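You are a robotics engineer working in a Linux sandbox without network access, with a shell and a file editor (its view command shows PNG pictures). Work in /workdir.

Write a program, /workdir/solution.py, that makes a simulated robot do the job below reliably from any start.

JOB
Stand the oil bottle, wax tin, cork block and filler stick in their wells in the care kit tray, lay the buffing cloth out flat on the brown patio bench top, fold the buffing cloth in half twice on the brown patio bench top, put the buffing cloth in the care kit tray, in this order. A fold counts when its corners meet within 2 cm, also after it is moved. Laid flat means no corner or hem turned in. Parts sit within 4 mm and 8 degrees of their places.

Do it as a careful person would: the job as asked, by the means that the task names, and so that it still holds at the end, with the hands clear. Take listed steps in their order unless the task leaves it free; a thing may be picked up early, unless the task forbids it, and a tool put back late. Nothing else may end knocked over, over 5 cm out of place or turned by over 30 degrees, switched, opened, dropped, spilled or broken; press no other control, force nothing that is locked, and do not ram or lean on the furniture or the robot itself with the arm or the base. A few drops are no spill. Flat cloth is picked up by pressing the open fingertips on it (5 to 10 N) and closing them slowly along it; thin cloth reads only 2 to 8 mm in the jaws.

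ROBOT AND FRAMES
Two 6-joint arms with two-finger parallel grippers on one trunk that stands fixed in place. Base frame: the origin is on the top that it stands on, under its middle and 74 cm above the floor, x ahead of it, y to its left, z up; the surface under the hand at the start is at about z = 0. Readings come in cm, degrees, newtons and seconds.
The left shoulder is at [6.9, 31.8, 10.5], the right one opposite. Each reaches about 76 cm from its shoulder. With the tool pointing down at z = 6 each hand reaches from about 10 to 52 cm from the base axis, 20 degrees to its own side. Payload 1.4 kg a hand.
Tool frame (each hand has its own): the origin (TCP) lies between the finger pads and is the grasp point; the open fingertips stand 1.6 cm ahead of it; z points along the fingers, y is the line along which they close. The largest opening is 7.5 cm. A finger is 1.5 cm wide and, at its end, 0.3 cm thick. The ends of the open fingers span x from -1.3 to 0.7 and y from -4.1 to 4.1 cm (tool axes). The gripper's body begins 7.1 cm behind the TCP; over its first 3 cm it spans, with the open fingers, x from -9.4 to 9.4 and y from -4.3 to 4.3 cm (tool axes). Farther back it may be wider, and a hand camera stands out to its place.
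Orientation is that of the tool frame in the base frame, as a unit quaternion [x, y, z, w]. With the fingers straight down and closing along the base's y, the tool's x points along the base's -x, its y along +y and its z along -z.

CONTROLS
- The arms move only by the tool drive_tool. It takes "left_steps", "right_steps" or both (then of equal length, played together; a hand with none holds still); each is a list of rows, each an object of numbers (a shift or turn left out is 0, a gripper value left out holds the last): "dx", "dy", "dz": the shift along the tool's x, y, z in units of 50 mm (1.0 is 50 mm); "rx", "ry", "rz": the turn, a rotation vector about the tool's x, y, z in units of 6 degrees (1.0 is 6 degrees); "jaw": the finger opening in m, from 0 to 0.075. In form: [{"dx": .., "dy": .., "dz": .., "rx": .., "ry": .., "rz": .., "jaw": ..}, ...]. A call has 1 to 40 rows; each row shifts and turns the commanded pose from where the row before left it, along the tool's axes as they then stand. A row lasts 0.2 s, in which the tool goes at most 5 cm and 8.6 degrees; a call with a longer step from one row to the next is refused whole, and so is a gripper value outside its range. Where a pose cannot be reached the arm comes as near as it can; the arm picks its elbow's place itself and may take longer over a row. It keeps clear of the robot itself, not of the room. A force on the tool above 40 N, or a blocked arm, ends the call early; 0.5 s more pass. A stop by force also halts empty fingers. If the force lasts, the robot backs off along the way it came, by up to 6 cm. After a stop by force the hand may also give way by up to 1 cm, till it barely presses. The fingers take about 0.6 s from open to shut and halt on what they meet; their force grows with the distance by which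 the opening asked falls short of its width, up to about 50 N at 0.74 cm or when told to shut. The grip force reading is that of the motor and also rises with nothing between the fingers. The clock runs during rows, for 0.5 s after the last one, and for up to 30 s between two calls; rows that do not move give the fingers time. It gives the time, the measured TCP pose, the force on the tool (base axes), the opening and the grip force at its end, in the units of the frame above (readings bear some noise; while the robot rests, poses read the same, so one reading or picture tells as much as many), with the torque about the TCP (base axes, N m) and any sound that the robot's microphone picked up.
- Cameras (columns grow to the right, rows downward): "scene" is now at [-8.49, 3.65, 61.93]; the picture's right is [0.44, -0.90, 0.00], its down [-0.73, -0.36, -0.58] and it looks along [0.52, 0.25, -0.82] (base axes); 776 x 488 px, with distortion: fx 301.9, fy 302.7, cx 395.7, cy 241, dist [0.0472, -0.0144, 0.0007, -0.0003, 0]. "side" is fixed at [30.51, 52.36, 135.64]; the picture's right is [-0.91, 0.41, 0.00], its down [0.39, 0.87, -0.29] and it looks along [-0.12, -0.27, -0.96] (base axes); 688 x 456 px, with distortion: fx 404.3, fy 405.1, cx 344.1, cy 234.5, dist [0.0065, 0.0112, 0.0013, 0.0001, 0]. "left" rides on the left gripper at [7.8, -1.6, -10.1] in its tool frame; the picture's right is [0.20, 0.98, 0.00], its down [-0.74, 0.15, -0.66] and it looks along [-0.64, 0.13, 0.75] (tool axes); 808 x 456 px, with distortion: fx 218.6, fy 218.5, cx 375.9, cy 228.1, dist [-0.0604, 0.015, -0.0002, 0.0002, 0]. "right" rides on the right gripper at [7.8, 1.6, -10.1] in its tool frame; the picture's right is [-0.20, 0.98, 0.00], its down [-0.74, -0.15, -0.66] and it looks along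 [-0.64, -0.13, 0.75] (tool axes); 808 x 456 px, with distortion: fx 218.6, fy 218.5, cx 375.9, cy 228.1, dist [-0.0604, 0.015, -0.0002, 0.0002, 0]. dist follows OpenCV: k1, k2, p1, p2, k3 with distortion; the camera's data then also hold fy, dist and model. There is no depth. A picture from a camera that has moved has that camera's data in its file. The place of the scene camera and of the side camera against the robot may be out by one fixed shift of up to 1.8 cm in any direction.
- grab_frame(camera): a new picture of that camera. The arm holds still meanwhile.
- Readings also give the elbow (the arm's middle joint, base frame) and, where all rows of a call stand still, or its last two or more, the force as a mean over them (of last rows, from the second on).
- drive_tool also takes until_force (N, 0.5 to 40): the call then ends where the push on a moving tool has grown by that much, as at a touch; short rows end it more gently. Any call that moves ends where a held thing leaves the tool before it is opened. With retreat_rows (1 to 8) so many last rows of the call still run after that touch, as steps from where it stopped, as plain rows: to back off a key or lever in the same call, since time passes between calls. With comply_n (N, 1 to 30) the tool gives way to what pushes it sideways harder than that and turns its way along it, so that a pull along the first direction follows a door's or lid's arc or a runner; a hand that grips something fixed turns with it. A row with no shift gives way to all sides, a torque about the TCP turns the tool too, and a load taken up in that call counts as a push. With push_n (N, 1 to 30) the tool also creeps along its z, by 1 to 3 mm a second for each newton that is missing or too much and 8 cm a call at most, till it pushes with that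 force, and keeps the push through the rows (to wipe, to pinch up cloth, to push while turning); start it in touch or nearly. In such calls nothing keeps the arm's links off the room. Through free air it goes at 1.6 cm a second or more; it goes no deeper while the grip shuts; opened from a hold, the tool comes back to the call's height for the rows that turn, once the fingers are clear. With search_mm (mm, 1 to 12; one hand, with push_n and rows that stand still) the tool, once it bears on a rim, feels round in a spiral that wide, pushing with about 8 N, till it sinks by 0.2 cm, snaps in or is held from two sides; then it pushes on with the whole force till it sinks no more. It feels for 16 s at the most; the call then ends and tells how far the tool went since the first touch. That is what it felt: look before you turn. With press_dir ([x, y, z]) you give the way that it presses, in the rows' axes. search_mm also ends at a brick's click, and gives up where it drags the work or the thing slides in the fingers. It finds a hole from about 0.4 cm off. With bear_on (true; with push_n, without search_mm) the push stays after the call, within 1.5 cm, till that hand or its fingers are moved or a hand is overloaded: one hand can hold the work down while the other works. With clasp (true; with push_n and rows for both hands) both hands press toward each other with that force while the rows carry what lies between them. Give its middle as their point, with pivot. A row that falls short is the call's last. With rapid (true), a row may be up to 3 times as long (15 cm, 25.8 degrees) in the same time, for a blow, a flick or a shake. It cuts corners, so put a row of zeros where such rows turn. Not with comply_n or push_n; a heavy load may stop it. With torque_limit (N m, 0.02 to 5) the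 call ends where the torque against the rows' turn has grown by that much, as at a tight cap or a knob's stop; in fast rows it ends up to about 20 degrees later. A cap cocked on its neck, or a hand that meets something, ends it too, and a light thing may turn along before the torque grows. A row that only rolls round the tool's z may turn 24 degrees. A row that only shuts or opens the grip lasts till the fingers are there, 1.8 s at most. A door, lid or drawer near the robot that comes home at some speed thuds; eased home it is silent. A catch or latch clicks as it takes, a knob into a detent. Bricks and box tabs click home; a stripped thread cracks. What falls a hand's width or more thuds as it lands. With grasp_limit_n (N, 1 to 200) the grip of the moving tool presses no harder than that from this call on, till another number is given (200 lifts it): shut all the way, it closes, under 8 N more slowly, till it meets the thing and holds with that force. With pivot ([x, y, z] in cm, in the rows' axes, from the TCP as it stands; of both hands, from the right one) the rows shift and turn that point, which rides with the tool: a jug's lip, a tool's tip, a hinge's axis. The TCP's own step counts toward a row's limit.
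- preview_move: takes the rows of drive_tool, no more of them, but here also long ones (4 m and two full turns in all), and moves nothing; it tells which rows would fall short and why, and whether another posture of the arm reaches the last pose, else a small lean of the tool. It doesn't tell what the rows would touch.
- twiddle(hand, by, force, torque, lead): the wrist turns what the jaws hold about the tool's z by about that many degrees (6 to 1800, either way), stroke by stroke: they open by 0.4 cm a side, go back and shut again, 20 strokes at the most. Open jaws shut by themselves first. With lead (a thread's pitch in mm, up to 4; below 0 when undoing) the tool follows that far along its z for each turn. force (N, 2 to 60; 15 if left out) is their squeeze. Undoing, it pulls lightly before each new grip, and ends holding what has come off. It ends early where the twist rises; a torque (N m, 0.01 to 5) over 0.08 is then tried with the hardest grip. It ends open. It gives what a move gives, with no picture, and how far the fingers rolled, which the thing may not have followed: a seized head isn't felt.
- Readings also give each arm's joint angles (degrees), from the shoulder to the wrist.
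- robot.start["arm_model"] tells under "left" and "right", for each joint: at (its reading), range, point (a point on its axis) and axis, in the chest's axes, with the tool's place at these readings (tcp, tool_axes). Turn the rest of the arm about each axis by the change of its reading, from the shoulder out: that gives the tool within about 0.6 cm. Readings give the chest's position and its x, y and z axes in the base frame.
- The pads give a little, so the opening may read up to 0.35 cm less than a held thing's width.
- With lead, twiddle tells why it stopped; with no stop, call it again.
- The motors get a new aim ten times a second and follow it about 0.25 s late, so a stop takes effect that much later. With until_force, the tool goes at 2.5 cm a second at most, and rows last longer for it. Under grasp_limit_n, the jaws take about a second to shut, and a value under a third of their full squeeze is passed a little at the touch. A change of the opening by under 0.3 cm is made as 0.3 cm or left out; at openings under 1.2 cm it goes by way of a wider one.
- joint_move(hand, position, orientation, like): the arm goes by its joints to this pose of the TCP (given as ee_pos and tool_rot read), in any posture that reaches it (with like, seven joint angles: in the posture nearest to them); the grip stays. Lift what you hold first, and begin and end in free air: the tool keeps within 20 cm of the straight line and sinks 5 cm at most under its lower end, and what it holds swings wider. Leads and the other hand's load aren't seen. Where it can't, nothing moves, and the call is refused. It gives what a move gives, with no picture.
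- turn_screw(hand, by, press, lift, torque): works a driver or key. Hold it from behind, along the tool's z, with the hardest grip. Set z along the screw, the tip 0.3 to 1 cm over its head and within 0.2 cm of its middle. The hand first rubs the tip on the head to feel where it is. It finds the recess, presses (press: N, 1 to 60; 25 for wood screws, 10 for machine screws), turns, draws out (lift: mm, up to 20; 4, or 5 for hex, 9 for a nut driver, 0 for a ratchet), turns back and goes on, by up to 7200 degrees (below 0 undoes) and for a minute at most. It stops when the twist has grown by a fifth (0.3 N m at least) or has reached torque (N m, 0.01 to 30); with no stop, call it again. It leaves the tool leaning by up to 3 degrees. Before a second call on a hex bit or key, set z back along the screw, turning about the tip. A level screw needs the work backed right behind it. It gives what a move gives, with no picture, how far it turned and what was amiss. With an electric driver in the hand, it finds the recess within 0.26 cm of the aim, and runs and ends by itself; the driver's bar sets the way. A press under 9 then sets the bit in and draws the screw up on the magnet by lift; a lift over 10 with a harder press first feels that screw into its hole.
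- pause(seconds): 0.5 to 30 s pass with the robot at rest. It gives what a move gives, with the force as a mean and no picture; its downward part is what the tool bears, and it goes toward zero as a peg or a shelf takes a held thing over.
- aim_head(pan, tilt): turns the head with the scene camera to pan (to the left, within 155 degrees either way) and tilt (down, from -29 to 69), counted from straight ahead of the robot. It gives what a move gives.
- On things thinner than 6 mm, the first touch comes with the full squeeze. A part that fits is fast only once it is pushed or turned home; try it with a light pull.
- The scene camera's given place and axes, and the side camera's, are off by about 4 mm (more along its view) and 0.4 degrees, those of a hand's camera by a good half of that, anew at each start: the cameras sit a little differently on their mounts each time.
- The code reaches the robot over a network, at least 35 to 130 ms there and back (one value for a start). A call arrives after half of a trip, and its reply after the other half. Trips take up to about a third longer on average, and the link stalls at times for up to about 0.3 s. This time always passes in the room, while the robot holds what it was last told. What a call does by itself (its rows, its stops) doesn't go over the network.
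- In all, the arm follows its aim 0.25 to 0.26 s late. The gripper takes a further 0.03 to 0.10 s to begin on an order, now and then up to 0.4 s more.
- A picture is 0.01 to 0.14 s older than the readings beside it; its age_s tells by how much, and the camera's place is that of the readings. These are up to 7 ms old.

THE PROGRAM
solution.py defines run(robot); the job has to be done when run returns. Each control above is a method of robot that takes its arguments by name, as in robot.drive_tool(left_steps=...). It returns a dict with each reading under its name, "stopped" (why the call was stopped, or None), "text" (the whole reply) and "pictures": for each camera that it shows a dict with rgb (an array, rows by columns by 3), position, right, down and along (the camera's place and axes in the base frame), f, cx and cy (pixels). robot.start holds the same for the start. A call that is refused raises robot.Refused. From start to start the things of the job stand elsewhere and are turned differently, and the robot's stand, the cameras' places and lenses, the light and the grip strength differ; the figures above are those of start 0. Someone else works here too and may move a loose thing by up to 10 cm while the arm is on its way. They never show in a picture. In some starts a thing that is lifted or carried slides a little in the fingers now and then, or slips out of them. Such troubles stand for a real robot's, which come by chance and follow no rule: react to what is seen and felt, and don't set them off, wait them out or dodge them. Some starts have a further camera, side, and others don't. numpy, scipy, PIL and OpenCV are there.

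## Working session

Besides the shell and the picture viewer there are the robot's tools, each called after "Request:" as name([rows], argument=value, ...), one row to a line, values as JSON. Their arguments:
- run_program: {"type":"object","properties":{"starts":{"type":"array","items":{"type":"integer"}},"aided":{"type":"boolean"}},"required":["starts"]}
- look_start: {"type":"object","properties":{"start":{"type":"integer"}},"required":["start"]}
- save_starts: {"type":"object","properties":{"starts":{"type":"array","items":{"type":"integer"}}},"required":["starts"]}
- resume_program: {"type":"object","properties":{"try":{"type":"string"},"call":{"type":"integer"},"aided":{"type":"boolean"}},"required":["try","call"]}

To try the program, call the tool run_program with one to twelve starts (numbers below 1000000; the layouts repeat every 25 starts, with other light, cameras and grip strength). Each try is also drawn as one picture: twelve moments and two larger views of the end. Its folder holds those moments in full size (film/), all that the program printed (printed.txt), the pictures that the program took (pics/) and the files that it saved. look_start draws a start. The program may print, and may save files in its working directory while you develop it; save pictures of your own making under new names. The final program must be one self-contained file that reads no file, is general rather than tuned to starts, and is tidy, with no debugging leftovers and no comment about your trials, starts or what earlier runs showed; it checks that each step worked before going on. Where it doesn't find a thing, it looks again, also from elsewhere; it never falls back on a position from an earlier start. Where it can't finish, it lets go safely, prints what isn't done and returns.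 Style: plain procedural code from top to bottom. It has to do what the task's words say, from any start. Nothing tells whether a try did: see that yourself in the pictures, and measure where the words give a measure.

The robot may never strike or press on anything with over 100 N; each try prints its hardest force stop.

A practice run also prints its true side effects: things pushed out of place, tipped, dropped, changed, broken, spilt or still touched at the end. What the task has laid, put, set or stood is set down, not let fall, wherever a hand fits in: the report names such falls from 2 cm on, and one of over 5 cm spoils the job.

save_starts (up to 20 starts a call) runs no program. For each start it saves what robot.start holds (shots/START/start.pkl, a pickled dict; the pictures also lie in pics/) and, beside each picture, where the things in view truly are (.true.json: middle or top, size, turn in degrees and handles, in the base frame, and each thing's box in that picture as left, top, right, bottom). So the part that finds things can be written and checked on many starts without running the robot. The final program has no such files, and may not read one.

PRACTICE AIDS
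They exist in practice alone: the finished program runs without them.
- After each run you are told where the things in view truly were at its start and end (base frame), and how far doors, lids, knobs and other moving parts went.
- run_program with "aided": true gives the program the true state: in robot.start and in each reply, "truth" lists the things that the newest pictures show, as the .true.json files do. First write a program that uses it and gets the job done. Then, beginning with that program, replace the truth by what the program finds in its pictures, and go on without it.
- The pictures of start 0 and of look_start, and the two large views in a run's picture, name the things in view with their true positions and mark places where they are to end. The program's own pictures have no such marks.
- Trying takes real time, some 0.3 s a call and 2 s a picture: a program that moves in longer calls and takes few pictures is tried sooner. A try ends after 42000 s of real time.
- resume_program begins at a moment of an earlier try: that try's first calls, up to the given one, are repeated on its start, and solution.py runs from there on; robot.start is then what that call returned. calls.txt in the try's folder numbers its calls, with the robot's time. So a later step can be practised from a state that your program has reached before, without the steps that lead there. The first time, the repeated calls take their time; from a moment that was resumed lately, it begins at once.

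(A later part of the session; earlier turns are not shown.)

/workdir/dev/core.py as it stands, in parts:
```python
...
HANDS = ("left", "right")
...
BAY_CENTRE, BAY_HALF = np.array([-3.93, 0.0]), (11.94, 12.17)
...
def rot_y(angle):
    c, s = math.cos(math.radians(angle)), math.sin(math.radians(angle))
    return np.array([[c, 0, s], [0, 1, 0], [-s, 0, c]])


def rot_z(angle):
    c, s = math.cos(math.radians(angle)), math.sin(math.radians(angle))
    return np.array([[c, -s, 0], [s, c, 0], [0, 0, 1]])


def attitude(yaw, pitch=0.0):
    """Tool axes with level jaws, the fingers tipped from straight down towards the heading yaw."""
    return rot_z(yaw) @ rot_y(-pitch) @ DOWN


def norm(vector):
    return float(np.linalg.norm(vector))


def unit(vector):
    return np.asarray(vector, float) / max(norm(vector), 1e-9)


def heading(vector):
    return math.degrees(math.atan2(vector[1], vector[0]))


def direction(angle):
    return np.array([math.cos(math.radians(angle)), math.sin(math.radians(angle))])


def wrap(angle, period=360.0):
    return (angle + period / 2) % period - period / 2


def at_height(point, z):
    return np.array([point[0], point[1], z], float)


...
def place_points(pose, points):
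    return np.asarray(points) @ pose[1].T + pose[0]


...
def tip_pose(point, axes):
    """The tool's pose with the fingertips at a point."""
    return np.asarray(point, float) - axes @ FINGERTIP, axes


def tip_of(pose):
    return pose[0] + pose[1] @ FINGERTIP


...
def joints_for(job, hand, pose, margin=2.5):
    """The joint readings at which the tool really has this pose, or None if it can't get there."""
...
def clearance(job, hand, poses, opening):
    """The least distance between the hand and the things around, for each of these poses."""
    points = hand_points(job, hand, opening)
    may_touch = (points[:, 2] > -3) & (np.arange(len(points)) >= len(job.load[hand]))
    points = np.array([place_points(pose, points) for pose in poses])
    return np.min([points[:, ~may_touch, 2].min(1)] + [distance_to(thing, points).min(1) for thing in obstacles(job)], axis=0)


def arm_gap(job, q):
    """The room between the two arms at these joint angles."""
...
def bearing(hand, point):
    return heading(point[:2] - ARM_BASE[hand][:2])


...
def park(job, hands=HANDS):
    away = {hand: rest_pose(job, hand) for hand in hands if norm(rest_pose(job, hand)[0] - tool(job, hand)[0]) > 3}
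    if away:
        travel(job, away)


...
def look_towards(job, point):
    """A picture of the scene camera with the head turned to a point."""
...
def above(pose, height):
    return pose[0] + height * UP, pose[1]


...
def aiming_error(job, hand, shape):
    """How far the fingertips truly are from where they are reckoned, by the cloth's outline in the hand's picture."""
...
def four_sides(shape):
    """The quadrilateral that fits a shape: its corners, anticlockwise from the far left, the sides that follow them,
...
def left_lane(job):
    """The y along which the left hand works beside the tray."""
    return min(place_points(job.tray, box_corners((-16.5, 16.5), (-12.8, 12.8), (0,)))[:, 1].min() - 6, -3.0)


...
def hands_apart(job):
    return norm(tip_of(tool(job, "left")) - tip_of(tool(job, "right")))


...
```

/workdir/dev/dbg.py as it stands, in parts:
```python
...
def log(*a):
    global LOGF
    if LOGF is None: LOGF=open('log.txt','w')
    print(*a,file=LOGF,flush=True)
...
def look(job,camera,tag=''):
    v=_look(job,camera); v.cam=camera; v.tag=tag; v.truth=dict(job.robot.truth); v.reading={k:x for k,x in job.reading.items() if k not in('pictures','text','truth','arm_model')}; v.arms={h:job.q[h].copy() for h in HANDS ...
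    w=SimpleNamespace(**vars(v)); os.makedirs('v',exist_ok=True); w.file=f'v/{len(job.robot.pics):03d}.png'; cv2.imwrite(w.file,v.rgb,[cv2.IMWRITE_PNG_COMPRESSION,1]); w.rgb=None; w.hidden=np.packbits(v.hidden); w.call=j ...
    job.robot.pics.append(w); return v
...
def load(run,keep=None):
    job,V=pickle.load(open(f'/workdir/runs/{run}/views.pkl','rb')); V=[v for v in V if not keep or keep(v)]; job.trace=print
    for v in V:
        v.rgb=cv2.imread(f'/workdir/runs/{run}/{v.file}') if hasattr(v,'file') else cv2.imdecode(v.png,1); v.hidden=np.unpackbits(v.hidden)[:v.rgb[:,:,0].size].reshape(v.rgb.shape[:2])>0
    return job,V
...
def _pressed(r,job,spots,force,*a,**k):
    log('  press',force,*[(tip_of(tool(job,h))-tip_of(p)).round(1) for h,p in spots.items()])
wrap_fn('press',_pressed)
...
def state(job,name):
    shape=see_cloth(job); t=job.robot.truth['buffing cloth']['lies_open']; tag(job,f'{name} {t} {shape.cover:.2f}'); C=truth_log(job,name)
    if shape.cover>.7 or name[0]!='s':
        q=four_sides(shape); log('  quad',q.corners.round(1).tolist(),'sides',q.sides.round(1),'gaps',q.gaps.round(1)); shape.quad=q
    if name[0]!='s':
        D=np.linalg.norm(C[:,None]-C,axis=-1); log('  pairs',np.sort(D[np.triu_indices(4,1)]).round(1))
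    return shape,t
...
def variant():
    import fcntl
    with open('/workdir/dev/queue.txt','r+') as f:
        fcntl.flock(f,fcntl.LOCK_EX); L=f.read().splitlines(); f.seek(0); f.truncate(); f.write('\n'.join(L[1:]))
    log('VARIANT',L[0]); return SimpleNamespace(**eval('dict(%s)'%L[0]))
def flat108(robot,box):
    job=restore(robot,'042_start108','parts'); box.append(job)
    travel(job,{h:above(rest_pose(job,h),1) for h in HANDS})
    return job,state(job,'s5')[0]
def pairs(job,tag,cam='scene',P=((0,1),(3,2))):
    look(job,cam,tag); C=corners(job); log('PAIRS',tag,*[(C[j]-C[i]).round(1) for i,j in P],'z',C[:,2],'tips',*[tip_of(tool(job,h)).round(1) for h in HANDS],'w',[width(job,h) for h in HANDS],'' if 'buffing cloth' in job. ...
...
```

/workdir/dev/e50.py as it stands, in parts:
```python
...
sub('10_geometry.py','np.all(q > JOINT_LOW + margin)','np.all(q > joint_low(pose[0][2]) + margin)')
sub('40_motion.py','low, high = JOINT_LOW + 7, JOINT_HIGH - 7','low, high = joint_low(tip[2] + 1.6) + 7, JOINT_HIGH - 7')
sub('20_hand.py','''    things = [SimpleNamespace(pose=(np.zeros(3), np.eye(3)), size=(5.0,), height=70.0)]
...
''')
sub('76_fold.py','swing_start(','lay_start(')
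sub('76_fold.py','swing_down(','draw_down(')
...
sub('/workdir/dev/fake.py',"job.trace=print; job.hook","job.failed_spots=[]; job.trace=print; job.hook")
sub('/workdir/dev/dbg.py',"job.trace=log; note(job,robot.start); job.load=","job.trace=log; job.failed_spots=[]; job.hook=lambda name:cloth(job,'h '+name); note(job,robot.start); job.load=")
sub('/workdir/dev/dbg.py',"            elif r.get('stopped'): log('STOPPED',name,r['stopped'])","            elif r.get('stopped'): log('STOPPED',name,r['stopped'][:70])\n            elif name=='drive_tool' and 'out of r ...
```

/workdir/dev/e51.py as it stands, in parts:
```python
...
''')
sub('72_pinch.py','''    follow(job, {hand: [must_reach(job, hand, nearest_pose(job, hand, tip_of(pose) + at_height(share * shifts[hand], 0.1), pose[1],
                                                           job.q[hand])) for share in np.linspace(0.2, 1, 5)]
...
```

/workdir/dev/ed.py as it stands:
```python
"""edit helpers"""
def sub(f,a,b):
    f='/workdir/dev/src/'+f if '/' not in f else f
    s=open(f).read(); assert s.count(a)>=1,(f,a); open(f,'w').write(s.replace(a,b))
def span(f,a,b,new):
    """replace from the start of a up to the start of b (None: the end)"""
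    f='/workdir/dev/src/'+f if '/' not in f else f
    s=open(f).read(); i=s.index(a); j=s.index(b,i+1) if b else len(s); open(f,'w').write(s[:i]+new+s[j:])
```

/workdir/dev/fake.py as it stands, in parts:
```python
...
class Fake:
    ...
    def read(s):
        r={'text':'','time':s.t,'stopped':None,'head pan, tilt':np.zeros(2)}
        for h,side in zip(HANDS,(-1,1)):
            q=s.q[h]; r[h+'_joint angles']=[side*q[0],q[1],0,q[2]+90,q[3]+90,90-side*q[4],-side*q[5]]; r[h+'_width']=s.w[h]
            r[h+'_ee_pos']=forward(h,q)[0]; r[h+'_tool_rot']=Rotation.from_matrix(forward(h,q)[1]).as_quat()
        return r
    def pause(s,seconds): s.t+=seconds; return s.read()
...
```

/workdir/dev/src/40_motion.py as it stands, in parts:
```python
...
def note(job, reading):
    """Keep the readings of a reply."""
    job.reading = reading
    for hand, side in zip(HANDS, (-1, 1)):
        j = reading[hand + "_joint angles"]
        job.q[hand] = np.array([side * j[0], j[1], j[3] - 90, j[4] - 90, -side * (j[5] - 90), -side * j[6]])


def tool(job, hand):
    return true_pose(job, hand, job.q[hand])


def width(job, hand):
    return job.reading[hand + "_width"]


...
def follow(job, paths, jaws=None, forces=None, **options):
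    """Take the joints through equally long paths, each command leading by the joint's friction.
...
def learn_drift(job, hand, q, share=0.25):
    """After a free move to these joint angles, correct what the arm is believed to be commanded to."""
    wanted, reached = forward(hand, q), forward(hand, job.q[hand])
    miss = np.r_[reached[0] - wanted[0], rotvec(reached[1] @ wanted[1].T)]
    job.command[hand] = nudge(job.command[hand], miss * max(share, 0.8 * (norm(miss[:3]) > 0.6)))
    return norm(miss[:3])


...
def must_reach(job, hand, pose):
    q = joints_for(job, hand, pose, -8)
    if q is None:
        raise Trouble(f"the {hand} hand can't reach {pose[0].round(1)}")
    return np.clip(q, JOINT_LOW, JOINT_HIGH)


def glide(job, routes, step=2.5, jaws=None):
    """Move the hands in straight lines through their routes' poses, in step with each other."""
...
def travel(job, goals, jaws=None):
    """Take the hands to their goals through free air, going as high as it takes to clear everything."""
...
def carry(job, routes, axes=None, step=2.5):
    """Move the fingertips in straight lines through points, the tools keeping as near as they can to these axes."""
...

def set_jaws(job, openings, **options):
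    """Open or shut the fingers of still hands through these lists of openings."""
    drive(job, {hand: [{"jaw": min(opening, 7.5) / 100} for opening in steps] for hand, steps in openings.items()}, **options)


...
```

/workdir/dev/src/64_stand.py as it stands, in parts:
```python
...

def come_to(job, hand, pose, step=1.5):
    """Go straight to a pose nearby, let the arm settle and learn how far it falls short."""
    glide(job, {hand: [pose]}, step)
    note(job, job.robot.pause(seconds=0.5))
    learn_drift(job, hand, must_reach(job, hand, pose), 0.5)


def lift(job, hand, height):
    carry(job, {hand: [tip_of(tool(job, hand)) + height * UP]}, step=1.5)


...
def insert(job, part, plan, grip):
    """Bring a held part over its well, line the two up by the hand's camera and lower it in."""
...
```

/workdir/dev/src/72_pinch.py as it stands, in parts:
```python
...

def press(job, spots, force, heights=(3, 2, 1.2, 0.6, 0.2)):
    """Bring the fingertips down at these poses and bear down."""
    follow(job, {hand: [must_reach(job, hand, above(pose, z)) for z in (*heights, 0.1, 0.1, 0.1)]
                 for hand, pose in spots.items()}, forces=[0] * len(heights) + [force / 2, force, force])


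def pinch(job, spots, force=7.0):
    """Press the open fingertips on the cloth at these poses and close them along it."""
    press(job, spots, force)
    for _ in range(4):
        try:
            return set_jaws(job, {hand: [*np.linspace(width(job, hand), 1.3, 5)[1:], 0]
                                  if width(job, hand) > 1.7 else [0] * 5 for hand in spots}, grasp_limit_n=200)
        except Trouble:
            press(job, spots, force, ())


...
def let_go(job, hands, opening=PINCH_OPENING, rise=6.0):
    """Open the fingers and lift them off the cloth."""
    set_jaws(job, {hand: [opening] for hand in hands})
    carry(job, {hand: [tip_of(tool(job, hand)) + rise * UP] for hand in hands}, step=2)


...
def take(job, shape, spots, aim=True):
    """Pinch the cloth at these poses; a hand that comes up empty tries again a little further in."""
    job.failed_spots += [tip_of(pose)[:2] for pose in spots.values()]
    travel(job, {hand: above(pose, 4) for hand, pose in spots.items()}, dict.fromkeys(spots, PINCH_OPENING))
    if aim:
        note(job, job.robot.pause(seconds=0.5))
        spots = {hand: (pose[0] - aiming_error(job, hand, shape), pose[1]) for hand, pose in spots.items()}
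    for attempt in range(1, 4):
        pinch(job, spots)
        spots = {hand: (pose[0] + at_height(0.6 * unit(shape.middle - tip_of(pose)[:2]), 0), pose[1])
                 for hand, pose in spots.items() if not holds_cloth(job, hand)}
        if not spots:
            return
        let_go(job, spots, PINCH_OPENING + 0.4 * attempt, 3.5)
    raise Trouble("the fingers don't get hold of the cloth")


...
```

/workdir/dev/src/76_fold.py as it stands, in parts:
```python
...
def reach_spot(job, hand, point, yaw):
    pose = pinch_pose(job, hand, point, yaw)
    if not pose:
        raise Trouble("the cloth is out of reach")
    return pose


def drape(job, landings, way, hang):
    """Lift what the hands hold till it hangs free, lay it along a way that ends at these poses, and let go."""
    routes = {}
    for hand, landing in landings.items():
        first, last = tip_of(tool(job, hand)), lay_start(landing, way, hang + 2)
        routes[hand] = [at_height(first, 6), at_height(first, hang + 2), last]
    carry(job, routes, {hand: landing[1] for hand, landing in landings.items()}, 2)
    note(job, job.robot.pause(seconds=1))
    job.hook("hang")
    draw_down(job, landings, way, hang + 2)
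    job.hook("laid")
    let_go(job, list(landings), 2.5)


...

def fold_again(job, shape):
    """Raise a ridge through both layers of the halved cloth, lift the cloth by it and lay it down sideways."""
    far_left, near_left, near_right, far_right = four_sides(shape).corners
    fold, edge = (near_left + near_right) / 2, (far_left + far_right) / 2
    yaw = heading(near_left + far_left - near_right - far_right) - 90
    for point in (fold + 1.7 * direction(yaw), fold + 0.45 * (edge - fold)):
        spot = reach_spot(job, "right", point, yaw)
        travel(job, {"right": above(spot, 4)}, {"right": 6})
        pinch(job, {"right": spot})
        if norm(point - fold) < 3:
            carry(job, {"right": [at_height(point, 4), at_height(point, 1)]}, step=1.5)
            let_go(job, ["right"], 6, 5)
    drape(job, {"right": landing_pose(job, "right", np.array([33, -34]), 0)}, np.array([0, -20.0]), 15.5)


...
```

View /workdir/dev/m1.png

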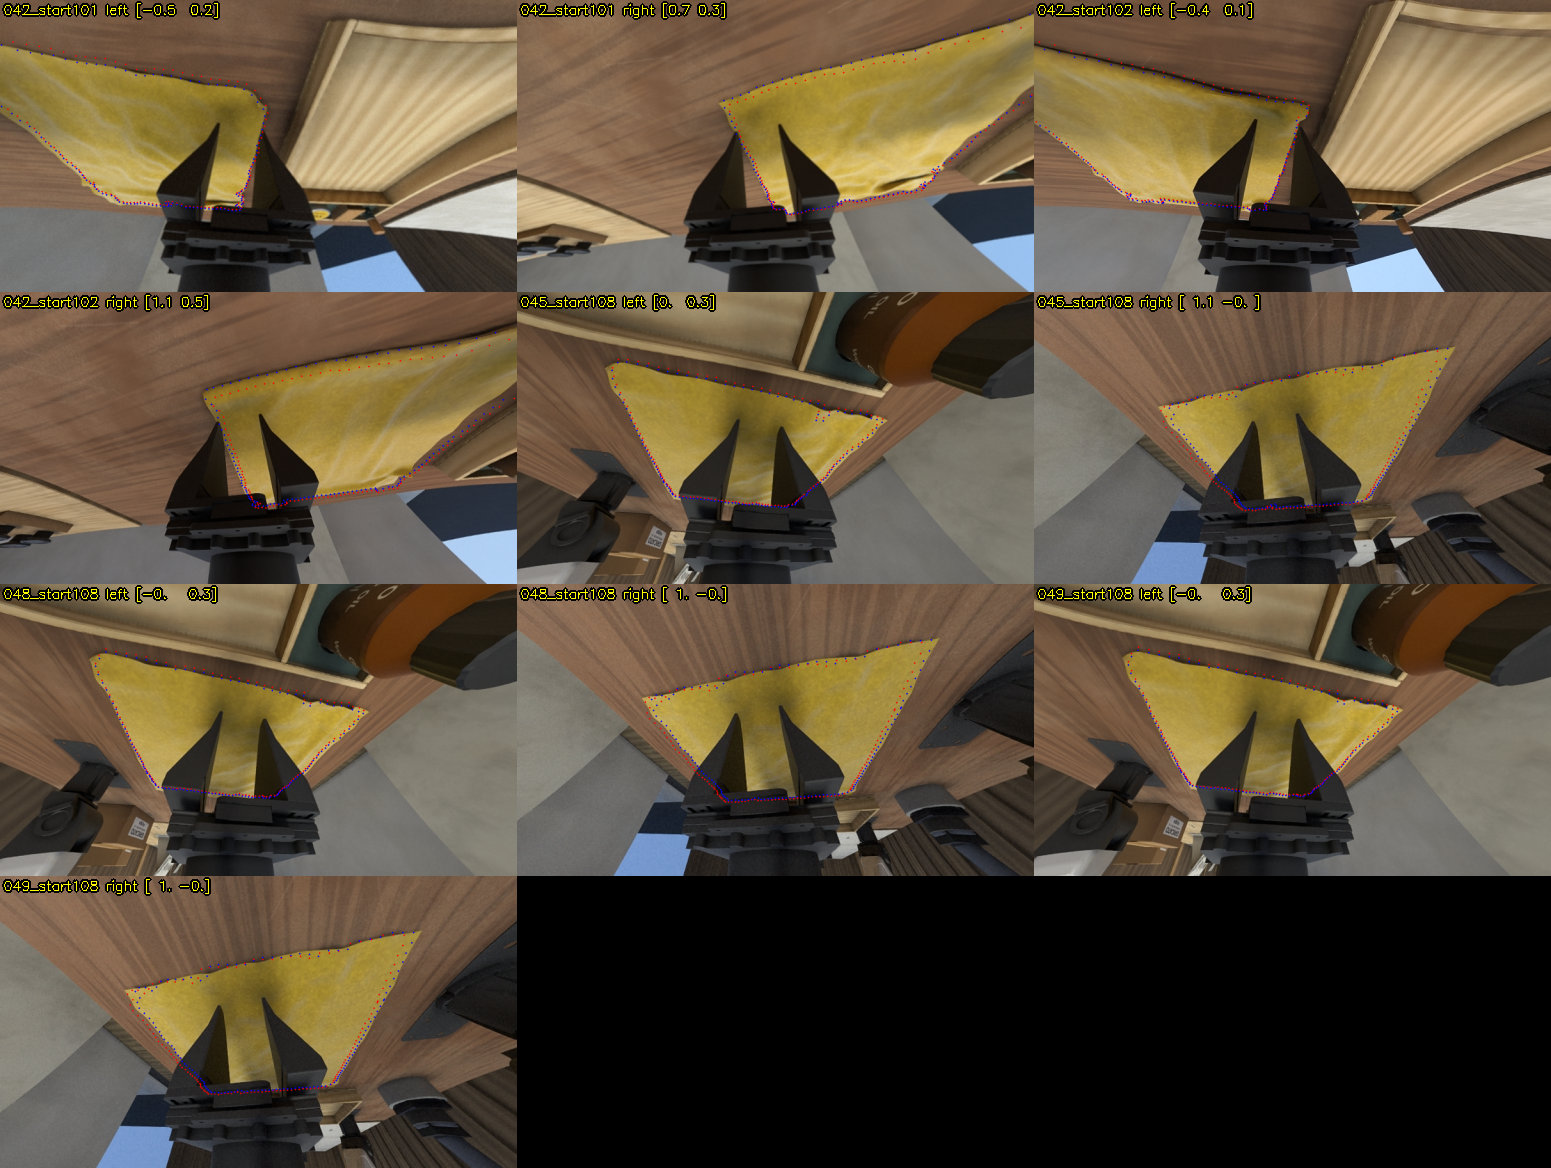

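```bash
cd /workdir/dev; cat > e53.py <<'E'
from ed import *
import re
span('64_stand.py','def come_to','def lift','')
sub('40_motion.py','def set_jaws','''def come_to(job, goals, step=1.5):
    """Go straight to poses nearby, let the arms settle and learn how far they fall short."""
    glide(job, {hand: [pose] for hand, pose in goals.items()}, step)
    note(job, job.robot.pause(seconds=0.5))
    for hand, pose in goals.items():
        learn_drift(job, hand, must_reach(job, hand, pose), 0.5)


def set_jaws''')
f='/workdir/dev/src/64_stand.py'; s=open(f).read()
s=re.sub(r'come_to\(job, hand, (.*)\)\n',r'come_to(job, {hand: \1})\n',s); open(f,'w').write(s)
span('72_pinch.py','def press','def pinch(','''def press(job, spots, force, heights=(1.2, 0.7, 0.3, 0.1)):
    """Bring the fingertips down at these poses and bear down."""
    follow(job, {hand: [must_reach(job, hand, above(pose, z)) for z in (*heights, 0.1, 0.1, 0.1, 0.1)]
                 for hand, pose in spots.items()}, forces=[0] * len(heights) + [force * share for share in (0.2, 0.5, 0.8, 1)])


''')
sub('72_pinch.py','''        pinch(job, spots)
        spots =''','''        come_to(job, {hand: above(pose, 1.6) for hand, pose in spots.items()})
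        pinch(job, spots)
        spots =''')
span('76_fold.py','def drape','def fold_again','''def drape(job, ends, way, axes):
    """Lift what the hands hold till it hangs free, draw it along a way that ends over these points, and let go."""
    routes = {}
    for hand, end in ends.items():
        first = tip_of(tool(job, hand))
        routes[hand] = [at_height(first, 6), at_height(first, 19), at_height(end - way, 19)]
    carry(job, routes, axes, 2)
    note(job, job.robot.pause(seconds=1))
    job.hook("hang")
    carry(job, {hand: [at_height(end - share * way, z) for share, z in ((0.92, 16.3), (0.58, 14), (0.29, 10.5), (0, 5.5))]
                for hand, end in ends.items()})
    job.hook("laid")
    let_go(job, list(ends))


def fold_once(job, shape):
    """Lift the flat cloth by the middles of its side hems, so that its halves hang together, and lay it down."""
    far_left, near_left, near_right, far_right = four_sides(shape).corners
    ends = (far_left + near_left) / 2, (far_right + near_right) / 2
    across = unit(ends[0] - ends[1])
    spots = {hand: reach_spot(job, hand, end - side * 1.6 * across, heading(across) - 90 - side * 90)
             for hand, end, side in zip(HANDS, ends, (1, -1))}
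    take(job, shape, spots)
    ends = {hand: np.array([28, left_lane(job) - aside]) for hand, aside in zip(HANDS, (0, hands_apart(job) + 0.8))}
    drape(job, ends, np.array([-24.0, 0]), {hand: rot_y(-20) @ attitude(yaw) for hand, yaw in zip(HANDS, (-90, 90))})


''')
E
python3 e53.py; grep -n come_to src/*.py; python3 build.py
python3 - <<'E'
s=open('/workdir/dev/dbg.py').read()
s=s.replace("log('  press',force,*[(tip_of(tool(job,h))-tip_of(p)).round(1) for h,p in spots.items()])","log('  press',force,*[((tip_of(tool(job,h))-tip_of(p)).round(1),job.reading[h+'_force']) for h,p in spots.items()])")
open('/workdir/dev/dbg.py','w').write(s)
E
cd ..; cat > solution.py <<'E'
import sys; sys.path.insert(0,'/workdir/dev')
from dbg import *
def grip(job,shape,point,yaw,force,opening,shift):
    h='right'; spot=reach_spot(job,h,point,yaw)
    travel(job,{h:above(spot,4)},{h:opening}); note(job,job.robot.pause(seconds=.5))
    spot=(spot[0]-aiming_error(job,h,shape),spot[1]); come_to(job,{h:above(spot,1.6)})
    press(job,{h:spot},force)
    ops=[*np.linspace(opening,1.3,8)[1:],0,0]
    follow(job,{h:[must_reach(job,h,(spot[0]+at_height(shift*(opening-o)/2,.1),spot[1])) for o in ops]},{h:ops},[force]*len(ops),grasp_limit_n=200)
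    set_jaws(job,{h:[0,0,0]}); log('  w',width(job,h)); look(job,h,'g')
    p=tip_of(tool(job,h)); carry(job,{h:[at_height(p,11)]},step=2); pairs(job,'up'); look(job,h,'u')
    carry(job,{h:[at_height(p,1)]},step=2); let_go(job,[h])
@guarded
def run(robot,box):
    V=variant(); job,shape=flat108(robot,box); job.hook=lambda n:pairs(job,n)
    fold_once(job,shape); shape,t=state(job,'f1'); pairs(job,'f1')
    fl,nl,nr,fr=shape.quad.corners; out=unit(fl+fr-nl-nr); yaw=heading(out)
    for share,(kind,force,opening,inset,shift) in zip((.22,.78),V.tests):
        log('TEST',share,kind,force,opening,inset,shift)
        grip(job,shape,fl+(fr-fl)*share-inset*out,yaw+(90 if kind=='perp' else 0),force,opening,-shift*out)
        shape,t=state(job,'f2')
E
cat > dev/queue.txt <<'E'
tests=[('par',16,4.4,1.6,0),('perp',7,5,1.0,0)]
tests=[('perp',7,5,1.2,1),('par',3,4.4,1.0,0)]
E
```

```text
src/40_motion.py:197:def come_to(job, goals, step=1.5):
src/64_stand.py:19:    come_to(job, {hand: hover})
src/64_stand.py:26:    come_to(job, {hand: backed_off(pose, 2.0)})
src/64_stand.py:27:    come_to(job, {hand: pose})
src/64_stand.py:87:    come_to(job, {hand: above(pose, 1.5)})
src/64_stand.py:125:            come_to(job, {hand: above(pose, height)})
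src/72_pinch.py:84:        come_to(job, {hand: above(pose, 1.6) for hand, pose in spots.items()})
```

Request:
resume_program(try="042_start108", call=249, aided=true)

```text
start 108: the program ran to its end; ended at 612 s after 54 calls; force stops 0; side effects: none; picture: runs/050_start108/film.png
truly, at the start (base frame, cm): worktop oil bottle middle [42.6, 29.3, 5.2], turned 31.0 degrees; wax tin middle [42.1, -13.8, 1.9], turned 126.0 degrees; cork block middle [50.9, 5.6, 1.9], turned 99.0 degrees; filler stick middle [49.2, 17.9, 3.4], turned 178.0 degrees; buffing cloth middle [1.6, 58.6, 2.2], its own corners [[14.3, 62.4, 0.4], [2.4, 64.9, 0.1], [-9.1, 63.7, 0.1], [-3.6, 49.6, 0.1]], 21% lying open; brown patio bench top top [22.0, -20.0, 0.0], turned -90.0 degrees; care kit tray top [23.6, 12.0, 0.6], turned -90.0 degrees; care kit tray middle [27.5, 12.0, 1.8], turned 90.0 degrees
truly, at the end (base frame, cm): worktop oil bottle middle [39.5, 3.4, 5.8], turned -77.0 degrees; wax tin middle [39.6, 9.8, 2.5], turned 128.0 degrees; cork block middle [39.6, 17.0, 2.5], turned -90.0 degrees; filler stick middle [39.7, 21.9, 4.0], turned -169.0 degrees; buffing cloth middle [36.3, -20.6, 1.1], its own corners [[44.7, -35.4, 0.2], [42.1, -33.8, 0.2], [44.4, -10.1, 0.1], [40.8, -11.5, 0.1]], 38% lying open; brown patio bench top top [22.0, -20.0, 0.0], turned -90.0 degrees; care kit tray top [23.5, 12.0, 0.6], turned -90.0 degrees; care kit carton middle [-0.5, -66.0, 5.5], turned 96.0 degrees
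```

Request:
resume_program(try="042_start108", call=249, aided=true)

```text
start 108: the program ran to its end; ended at 605 s after 54 calls; force stops 0; side effects: none; picture: runs/051_start108/film.png
truly, at the start (base frame, cm): worktop oil bottle middle [42.6, 29.3, 5.2], turned 31.0 degrees; wax tin middle [42.1, -13.8, 1.9], turned 126.0 degrees; cork block middle [50.9, 5.6, 1.9], turned 99.0 degrees; filler stick middle [49.2, 17.9, 3.4], turned 178.0 degrees; buffing cloth middle [1.6, 58.6, 2.2], its own corners [[14.3, 62.4, 0.4], [2.4, 64.9, 0.1], [-9.1, 63.7, 0.1], [-3.6, 49.6, 0.1]], 21% lying open; brown patio bench top top [22.0, -20.0, 0.0], turned -90.0 degrees; care kit tray top [23.6, 12.0, 0.6], turned -90.0 degrees; care kit tray middle [27.5, 12.0, 1.8], turned 90.0 degrees
truly, at the end (base frame, cm): worktop oil bottle middle [39.5, 3.4, 5.8], turned -77.0 degrees; wax tin middle [39.6, 9.8, 2.5], turned 128.0 degrees; cork block middle [39.6, 17.0, 2.5], turned -90.0 degrees; filler stick middle [39.7, 21.9, 4.0], turned -169.0 degrees; buffing cloth middle [35.8, -23.1, 0.6], its own corners [[40.1, -41.0, 0.2], [45.1, -34.9, 0.1], [40.3, -6.6, 0.8], [40.8, -6.3, 0.1]], 46% lying open; brown patio bench top top [22.0, -20.0, 0.0], turned -90.0 degrees; care kit tray top [23.5, 12.0, 0.6], turned -90.0 degrees; care kit carton middle [-0.5, -66.0, 5.5], turned 96.0 degrees
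```

```bash
cd /workdir; cat runs/05[01]*/log.txt | grep -v -e quad -e '  pairs'
```

```text
VARIANT tests=[('par',16,4.4,1.6,0),('perp',7,5,1.0,0)]
CLOTH s5  [[16.2, -38.6, 0.1], [50.4, -39.3, 0.1], [51.1, -4.5, 0.2], [17.7, -4.0, 1.0]] 0.94 t 506.1 calls 2
aim left [-0.02  0.29 -0.21] [0.01 0.17 0.2 ] 60 0.4
aim right [ 1.02 -0.01  0.25] [0.17 0.02 0.11] 63 0.6
  press 7.0 (array([-0. ,  0. , -0.2]), [-2.0, 1.4, 7.3]) (array([-0.3,  0.2, -0.2]), [2.3, 0.3, 7.9])
  pinch left [34.2 -5.9] yaw -91 tilt 4 off [-0.3  0.1 -0.1] w 0.35
  pinch right [ 32.9 -37. ] yaw 89 tilt 0 off [-0.4  0.2 -0.2] w 0.29
PAIRS hang [ 0.5 -0.8  0.4] [ 2.6  0.5 -3.1] z [3.  3.4 2.6 5.7] tips [52.  -7.3 19.1] [ 51.8 -38.6  18.8] w [0.23, 0.2] 
PAIRS laid [ 1.5 -1.1  0. ] [ 4.  -1.   0.5] z [0.1 0.1 0.6 0.1] tips [27.9 -7.5  5.1] [ 27.7 -38.4   5.5] w [0.23, 0.2] 
CLOTH f1  [[40.0, -39.6, 0.1], [41.5, -40.7, 0.1], [42.6, -5.5, 0.5], [38.6, -4.5, 0.1]] 0.52 t 547.6 calls 19
PAIRS f1 [ 1.5 -1.1  0. ] [ 4.  -1.   0.4] z [0.1 0.1 0.5 0.1] tips [23.7 55.3 23.1] [ 16.5 -58.8  22.2] w [4.03, 4.0] 
TEST 0.22 par 16 4.4 1.6 0
aim right [ 0.28  0.25 -0.06] [ 0.17  0.   -0.31] 40 0.3
  press 16 (array([ 0.1, -0.3, -0.3]), [1.3, 1.9, 18.2])
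  w 0.46
PAIRS up [1.9 0.2 0. ] [ 0.3 -1.9  1.9] z [0.1 0.1 6.1 4.2] tips [23.6 55.3 23.2] [ 41.2 -13.2  10.6] w [4.03, 0.23] 
CLOTH f2  [[42.9, -34.6, 0.1], [44.8, -34.4, 0.1], [44.2, -10.6, 0.1], [40.6, -11.8, 0.3]] 0.39 t 580.9 calls 37
TEST 0.78 perp 7 5 1.0 0
aim right [ 0.32  0.21 -0.22] [-0.04 -0.18  0.35] 34 0.7
  press 7 (array([-0.3,  0.1, -0.1]), [2.0, -0.3, 8.4])
  w 0.93
PAIRS up [-4.8  1.4  8.8] [3.7 1.4 0. ] z [0.1 8.9 0.1 0.1] tips [23.6 55.2 23.3] [ 40.2 -32.8  10.7] w [4.03, 0.9] 
CLOTH f2  [[44.7, -35.4, 0.2], [42.1, -33.8, 0.2], [44.4, -10.1, 0.1], [40.8, -11.5, 0.1]] 0.38 t 611.7 calls 54
VARIANT tests=[('perp',7,5,1.2,1),('par',3,4.4,1.0,0)]
CLOTH s5  [[16.2, -38.6, 0.1], [50.4, -39.3, 0.1], [51.1, -4.5, 0.2], [17.7, -4.0, 1.0]] 0.94 t 506.1 calls 2
aim left [-0.09  0.25 -0.31] [0.03 0.12 0.24] 57 0.5
aim right [ 1.06 -0.06  0.3 ] [ 0.14  0.04 -0.06] 61 0.6
  press 7.0 (array([-0.2,  0.1, -0.2]), [1.6, -4.6, 10.2]) (array([-0.4,  0.3, -0.3]), [-0.2, 0.4, 6.5])
  pinch left [34.3 -5.9] yaw -91 tilt 4 off [-0.3  0.1 -0.1] w 0.29
  pinch right [ 32.8 -36.9] yaw 89 tilt 0 off [-0.4  0.3 -0.3] w 0.26
PAIRS hang [ 0.4 -0.9  0.3] [ 3.6 -0.1 -3.3] z [3.4 3.7 2.6 5.9] tips [51.9 -6.9 19.7] [ 52.  -38.5  19.2] w [0.29, 0.26] 
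PAIRS laid [ 1.6 -1.4  0. ] [ 4.7 -1.4  0.8] z [0.1 0.1 0.9 0.1] tips [28.  -7.4  5.4] [ 28.3 -38.6   5.9] w [0.29, 0.26] 
CLOTH f1  [[40.3, -40.0, 0.1], [41.9, -41.4, 0.1], [43.5, -6.4, 0.9], [38.9, -5.1, 0.1]] 0.53 t 547.8 calls 19
PAIRS f1 [ 1.6 -1.4  0. ] [ 4.6 -1.3  0.8] z [0.1 0.1 0.9 0.1] tips [23.7 55.4 22.7] [ 16.7 -58.8  22.2] w [3.97, 3.97] 
TEST 0.22 perp 7 5 1.2 1
aim right [ 0.69  0.76 -1.2 ] [ 0.02 -0.14 -2.9 ] 45 0.5
  press 7 (array([-0., -0., -0.]), [-1.7, -0.1, 7.7])
  w 0.23
PAIRS up [ 5.4  7.4 -0.1] [ 2.5 -2.6 12.7] z [ 0.2  0.1 12.8  0.1] tips [23.6 55.4 22.9] [ 40.  -13.4  10.9] w [3.97, 0.23] 
CLOTH f2  [[40.3, -40.0, 0.3], [45.7, -32.6, 0.1], [39.7, -6.4, 1.5], [40.2, -5.5, 0.1]] 0.42 t 578.5 calls 37
TEST 0.78 par 3 4.4 1.0 0
aim right [ 0.2   0.47 -0.06] [ 0.09  0.02 -1.09] 41 0.4
  press 3 (array([ 0.1,  0.2, -0.1]), [2.0, 0.3, 3.5])
  w 0.14
PAIRS up [ 4.5  8.2 12.3] [-0.5 -0.3  0.7] z [ 0.2 12.5  0.8  0.1] tips [23.6 55.3 23. ] [ 41.5 -33.3  10.8] w [3.97, 0.14] 
CLOTH f2  [[40.1, -41.0, 0.2], [45.1, -34.9, 0.1], [40.3, -6.6, 0.8], [40.8, -6.3, 0.1]] 0.46 t 605.3 calls 54
```

```bash
cd /workdir/dev; cat > t52.py <<'E'
from dbg import *
job=pickle.load(open('/workdir/runs/042_start108/job_parts.pkl','rb'))
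def lvl(hand,p,yaw,pitch):
    poses=[tip_pose(at_height(p,z),attitude(yaw,pitch)) for z in (0,4)]
    return must_reach(job,hand,poses[0]) if all(joints_for(job,hand,q,6) is not None for q in poses) and clearance(job,hand,poses,5).min()>1.2 else None
for rotn,C in ((30,(27.5,-19)),(25,(27,-20)),(20,(27,-21)),(35,(29,-18)),(30,(30,-21))):
    C=np.array(C); O=C+13.8*direction(-rotn); print('rot',rotn,C,O)
    for ry in (0,180):
        for pl in range(8,41,8):
            ql=lvl('left',C,-rotn,pl)
            if ql is None: continue
            print('  ry',ry,'pl',pl,[(pr,round(arm_gap(job,{'left':ql,'right':qr}),1)) for pr in range(-32,33,8) if (qr:=lvl('right',O,ry-rotn,pr)) is not None])
E
python3 t52.py
```

```text
rot 30 [ 27.5 -19. ] [ 39.45 -25.9 ]
  ry 0 pl 24 [(-16, np.float64(2.4)), (-8, np.float64(0.9)), (0, np.float64(-0.5)), (8, np.float64(-1.4)), (16, np.float64(-1.6)), (24, np.float64(-2.7)), (32, np.float64(-3.2))]
  ry 0 pl 32 [(-16, np.float64(4.3)), (-8, np.float64(2.7)), (0, np.float64(1.3)), (8, np.float64(0.2)), (16, np.float64(-0.8)), (24, np.float64(-2.1)), (32, np.float64(-2.7))]
  ry 0 pl 40 [(-16, np.float64(6.1)), (-8, np.float64(4.4)), (0, np.float64(2.9)), (8, np.float64(1.6)), (16, np.float64(-0.0)), (24, np.float64(-1.4)), (32, np.float64(-2.1))]
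  ry 180 pl 24 []
  ry 180 pl 32 []
  ry 180 pl 40 []
rot 25 [ 27 -20] [ 39.51 -25.83]
  ry 0 pl 24 [(-16, np.float64(2.5)), (-8, np.float64(0.9)), (0, np.float64(-0.4)), (8, np.float64(-1.3)), (16, np.float64(-1.6)), (24, np.float64(-2.6)), (32, np.float64(-3.2))]
  ry 0 pl 32 [(-16, np.float64(4.4)), (-8, np.float64(2.7)), (0, np.float64(1.3)), (8, np.float64(0.3)), (16, np.float64(-0.7)), (24, np.float64(-2.0)), (32, np.float64(-2.6))]
  ry 0 pl 40 [(-16, np.float64(6.2)), (-8, np.float64(4.5)), (0, np.float64(3.0)), (8, np.float64(1.7)), (16, np.float64(0.0)), (24, np.float64(-1.3)), (32, np.float64(-2.0))]
  ry 180 pl 24 []
  ry 180 pl 32 []
  ry 180 pl 40 []
rot 20 [ 27 -21] [ 39.97 -25.72]
  ry 0 pl 32 [(-8, np.float64(2.8)), (0, np.float64(1.4)), (8, np.float64(0.3)), (16, np.float64(-0.6)), (24, np.float64(-1.9)), (32, np.float64(-2.6))]
  ry 0 pl 40 [(-8, np.float64(4.5)), (0, np.float64(3.0)), (8, np.float64(1.7)), (16, np.float64(0.1)), (24, np.float64(-1.2)), (32, np.float64(-2.0))]
  ry 180 pl 32 []
  ry 180 pl 40 []
rot 35 [ 29 -18] [ 40.3  -25.92]
  ry 0 pl 24 [(-16, np.float64(2.3)), (-8, np.float64(0.8)), (0, np.float64(-0.6)), (8, np.float64(-1.5)), (16, np.float64(-1.7)), (24, np.float64(-2.8)), (32, np.float64(-3.3))]
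  ry 0 pl 32 [(-16, np.float64(4.2)), (-8, np.float64(2.6)), (0, np.float64(1.2)), (8, np.float64(0.1)), (16, np.float64(-0.9)), (24, np.float64(-2.2)), (32, np.float64(-2.8))]
  ry 0 pl 40 [(-16, np.float64(6.1)), (-8, np.float64(4.4)), (0, np.float64(2.9)), (8, np.float64(1.4)), (16, np.float64(-0.2)), (24, np.float64(-1.5)), (32, np.float64(-2.2))]
  ry 180 pl 24 []
  ry 180 pl 32 []
  ry 180 pl 40 []
rot 30 [ 30 -21] [ 41.95 -27.9 ]
  ry 0 pl 32 [(-8, np.float64(2.6)), (0, np.float64(1.2)), (8, np.float64(0.1)), (16, np.float64(-0.9)), (24, np.float64(-2.1)), (32, np.float64(-2.8))]
  ry 0 pl 40 [(-8, np.float64(4.4)), (0, np.float64(2.9)), (8, np.float64(1.5)), (16, np.float64(-0.1)), (24, np.float64(-1.4)), (32, np.float64(-2.1))]
  ry 180 pl 32 []
  ry 180 pl 40 []
```

```bash
cd /workdir; cat > solution.py <<'E'
import sys; sys.path.insert(0,'/workdir/dev')
from dbg import *
def grab(job,shape,spots,forces,opening=4.4):
    travel(job,{h:above(p,4) for h,p in spots.items()},dict.fromkeys(spots,opening)); note(job,job.robot.pause(seconds=.5))
    spots={h:(p[0]-aiming_error(job,h,shape),p[1]) for h,p in spots.items()}
    come_to(job,{h:above(p,1.6) for h,p in spots.items()}); pinch(job,spots,forces)
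def fold1(job,shape,V):
    fl,nl,nr,fr=four_sides(shape).corners
    ends=(fl+nl)/2+(V.dl,0),(fr+nr)/2; across=unit(ends[0]-ends[1])
    grab(job,shape,{h:reach_spot(job,h,e-s*1.6*across,heading(across)-90-s*90) for h,e,s in zip(HANDS,ends,(1,-1))},7)
    d=hands_apart(job)+.8
    carry(job,{h:[at_height(tip_of(tool(job,h)),7)] for h in HANDS},step=2); C=pairs(job,'tent'); look(job,'left','t'); look(job,'right','t')
    log('  tent',[round(norm(C[i]-tip_of(tool(job,h))),1) for h,i in (('left',3),('left',2),('right',0),('right',1))])
    e=np.array([28+V.rot/3.5,left_lane(job)])
    drape(job,{'left':e,'right':e-d*direction(90-V.rot)},-22*direction(-V.rot),{h:rot_z(-V.rot)@rot_y(-20)@attitude(y) for h,y in zip(HANDS,(-90,90))})
def fold2(job,shape,V):
    fl,nl,nr,fr=shape.quad.corners; C,O=(nl+nr)/2,(fl+fr)/2; out=unit(O-C); yaw=heading(out)
    if V.hands==1:
        p=C+V.share*(O-C); grab(job,shape,{'right':reach_spot(job,'right',p,yaw)},V.force)
        ends={'right':p+V.way*direction(yaw+90)*.5}; axes={'right':attitude(yaw,10)}
    else:
        P={'left':C+1.8*out,'right':O-1.8*out}
        grab(job,shape,{h:tip_pose(at_height(P[h],0),attitude(yaw,t)) for h,t in zip(HANDS,(32,-6))},V.force)
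        ends={h:P[h]+V.way*direction(yaw+90)*.45+s*.4*out for h,s in zip(HANDS,(-1,1))}; axes={h:attitude(yaw,t) for h,t in zip(HANDS,(45,0))}
    drape(job,ends,V.way*direction(yaw+90),axes)
def put(job,shape,V,way):
    q=shape.quad.corners; mids=(q+np.roll(q,-1,0))/2; m=mids[np.argmax(mids@way)]; out=unit(m-shape.middle)
    yaw=wrap(heading(out)-90-bearing('right',m),180)+bearing('right',m)
    grab(job,shape,{'right':reach_spot(job,'right',m-.5*out,yaw)},10,6)
    turn=wrap(-90-heading(out),360) if out[1]<0 else wrap(90-heading(out)); d=direction(heading(out)+turn)
    end=place_points(job.tray,at_height(BAY_CENTRE,0))[:2]+6.5*d
    drape(job,{'right':end},17*d,{'right':attitude(yaw+turn,10)})
@guarded
def run(robot,box):
    V=variant(); job,shape=flat108(robot,box); job.hook=lambda n:pairs(job,n)
    fold1(job,shape,V); shape,t=state(job,'f1'); pairs(job,'f1')
    job.hook=lambda n:(pairs(job,n,P=((0,1),(0,2),(0,3))),look(job,'right','r'))
    fold2(job,shape,V); shape,t=state(job,'f2'); job.hook('f2')
    put(job,shape,V,V.way*direction(90-V.rot)); park(job); look_towards(job,(30,10)); job.hook('f3')
E
cat > dev/queue.txt <<'E'
dl=.8,rot=0,hands=1,share=.6,force=16,way=-20
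dl=1.3,rot=30,hands=2,force=16,way=-20
E
```

```text
(no output)
```

Request:
resume_program(try="042_start108", call=249, aided=true)

```text
start 108: the program ran to its end; ended at 621 s after 66 calls; force stops 0; side effects: none; picture: runs/052_start108/film.png
truly, at the start (base frame, cm): worktop oil bottle middle [42.6, 29.3, 5.2], turned 31.0 degrees; wax tin middle [42.1, -13.8, 1.9], turned 126.0 degrees; cork block middle [50.9, 5.6, 1.9], turned 99.0 degrees; filler stick middle [49.2, 17.9, 3.4], turned 178.0 degrees; buffing cloth middle [1.6, 58.6, 2.2], its own corners [[14.3, 62.4, 0.4], [2.4, 64.9, 0.1], [-9.1, 63.7, 0.1], [-3.6, 49.6, 0.1]], 21% lying open; brown patio bench top top [22.0, -20.0, 0.0], turned -90.0 degrees; care kit tray top [23.6, 12.0, 0.6], turned -90.0 degrees; care kit tray middle [27.5, 12.0, 1.8], turned 90.0 degrees
truly, at the end (base frame, cm): worktop oil bottle middle [39.5, 3.4, 5.8], turned -77.0 degrees; wax tin middle [39.6, 9.8, 2.5], turned 128.0 degrees; cork block middle [39.6, 17.0, 2.5], turned -90.0 degrees; filler stick middle [39.7, 21.9, 4.0], turned -169.0 degrees; buffing cloth middle [23.7, 13.6, 2.2], its own corners [[17.5, 6.2, 0.8], [23.6, 15.5, 1.2], [34.4, 14.0, 1.0], [28.5, 11.5, 0.7]], 22% lying open; brown patio bench top top [22.0, -20.0, 0.0], turned -90.0 degrees; care kit tray top [23.5, 12.0, 0.6], turned -90.0 degrees; care kit carton middle [-0.5, -66.0, 5.5], turned 96.0 degrees
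```

Request:
resume_program(try="042_start108", call=249, aided=true)

```text
start 108: the program ran to its end; ended at 563 s after 26 calls; force stops 0; side effects: none; picture: runs/053_start108/film.png
truly, at the start (base frame, cm): worktop oil bottle middle [42.6, 29.3, 5.2], turned 31.0 degrees; wax tin middle [42.1, -13.8, 1.9], turned 126.0 degrees; cork block middle [50.9, 5.6, 1.9], turned 99.0 degrees; filler stick middle [49.2, 17.9, 3.4], turned 178.0 degrees; buffing cloth middle [1.6, 58.6, 2.2], its own corners [[14.3, 62.4, 0.4], [2.4, 64.9, 0.1], [-9.1, 63.7, 0.1], [-3.6, 49.6, 0.1]], 21% lying open; brown patio bench top top [22.0, -20.0, 0.0], turned -90.0 degrees; care kit tray top [23.6, 12.0, 0.6], turned -90.0 degrees; care kit tray middle [27.5, 12.0, 1.8], turned 90.0 degrees
truly, at the end (base frame, cm): worktop oil bottle middle [39.5, 3.4, 5.8], turned -77.0 degrees; wax tin middle [39.6, 9.8, 2.5], turned 128.0 degrees; cork block middle [39.6, 17.0, 2.5], turned -90.0 degrees; filler stick middle [39.7, 21.9, 4.0], turned -169.0 degrees; buffing cloth middle [32.7, -23.3, 0.3], its own corners [[30.5, -42.5, 0.1], [31.9, -42.6, 0.1], [48.7, -11.7, 1.0], [48.4, -12.4, 0.1]], 51% lying open; brown patio bench top top [22.0, -20.0, 0.0], turned -90.0 degrees; care kit tray top [23.5, 12.0, 0.6], turned -90.0 degrees; care kit tray middle [27.5, 12.0, 1.8], turned 90.0 degrees
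```

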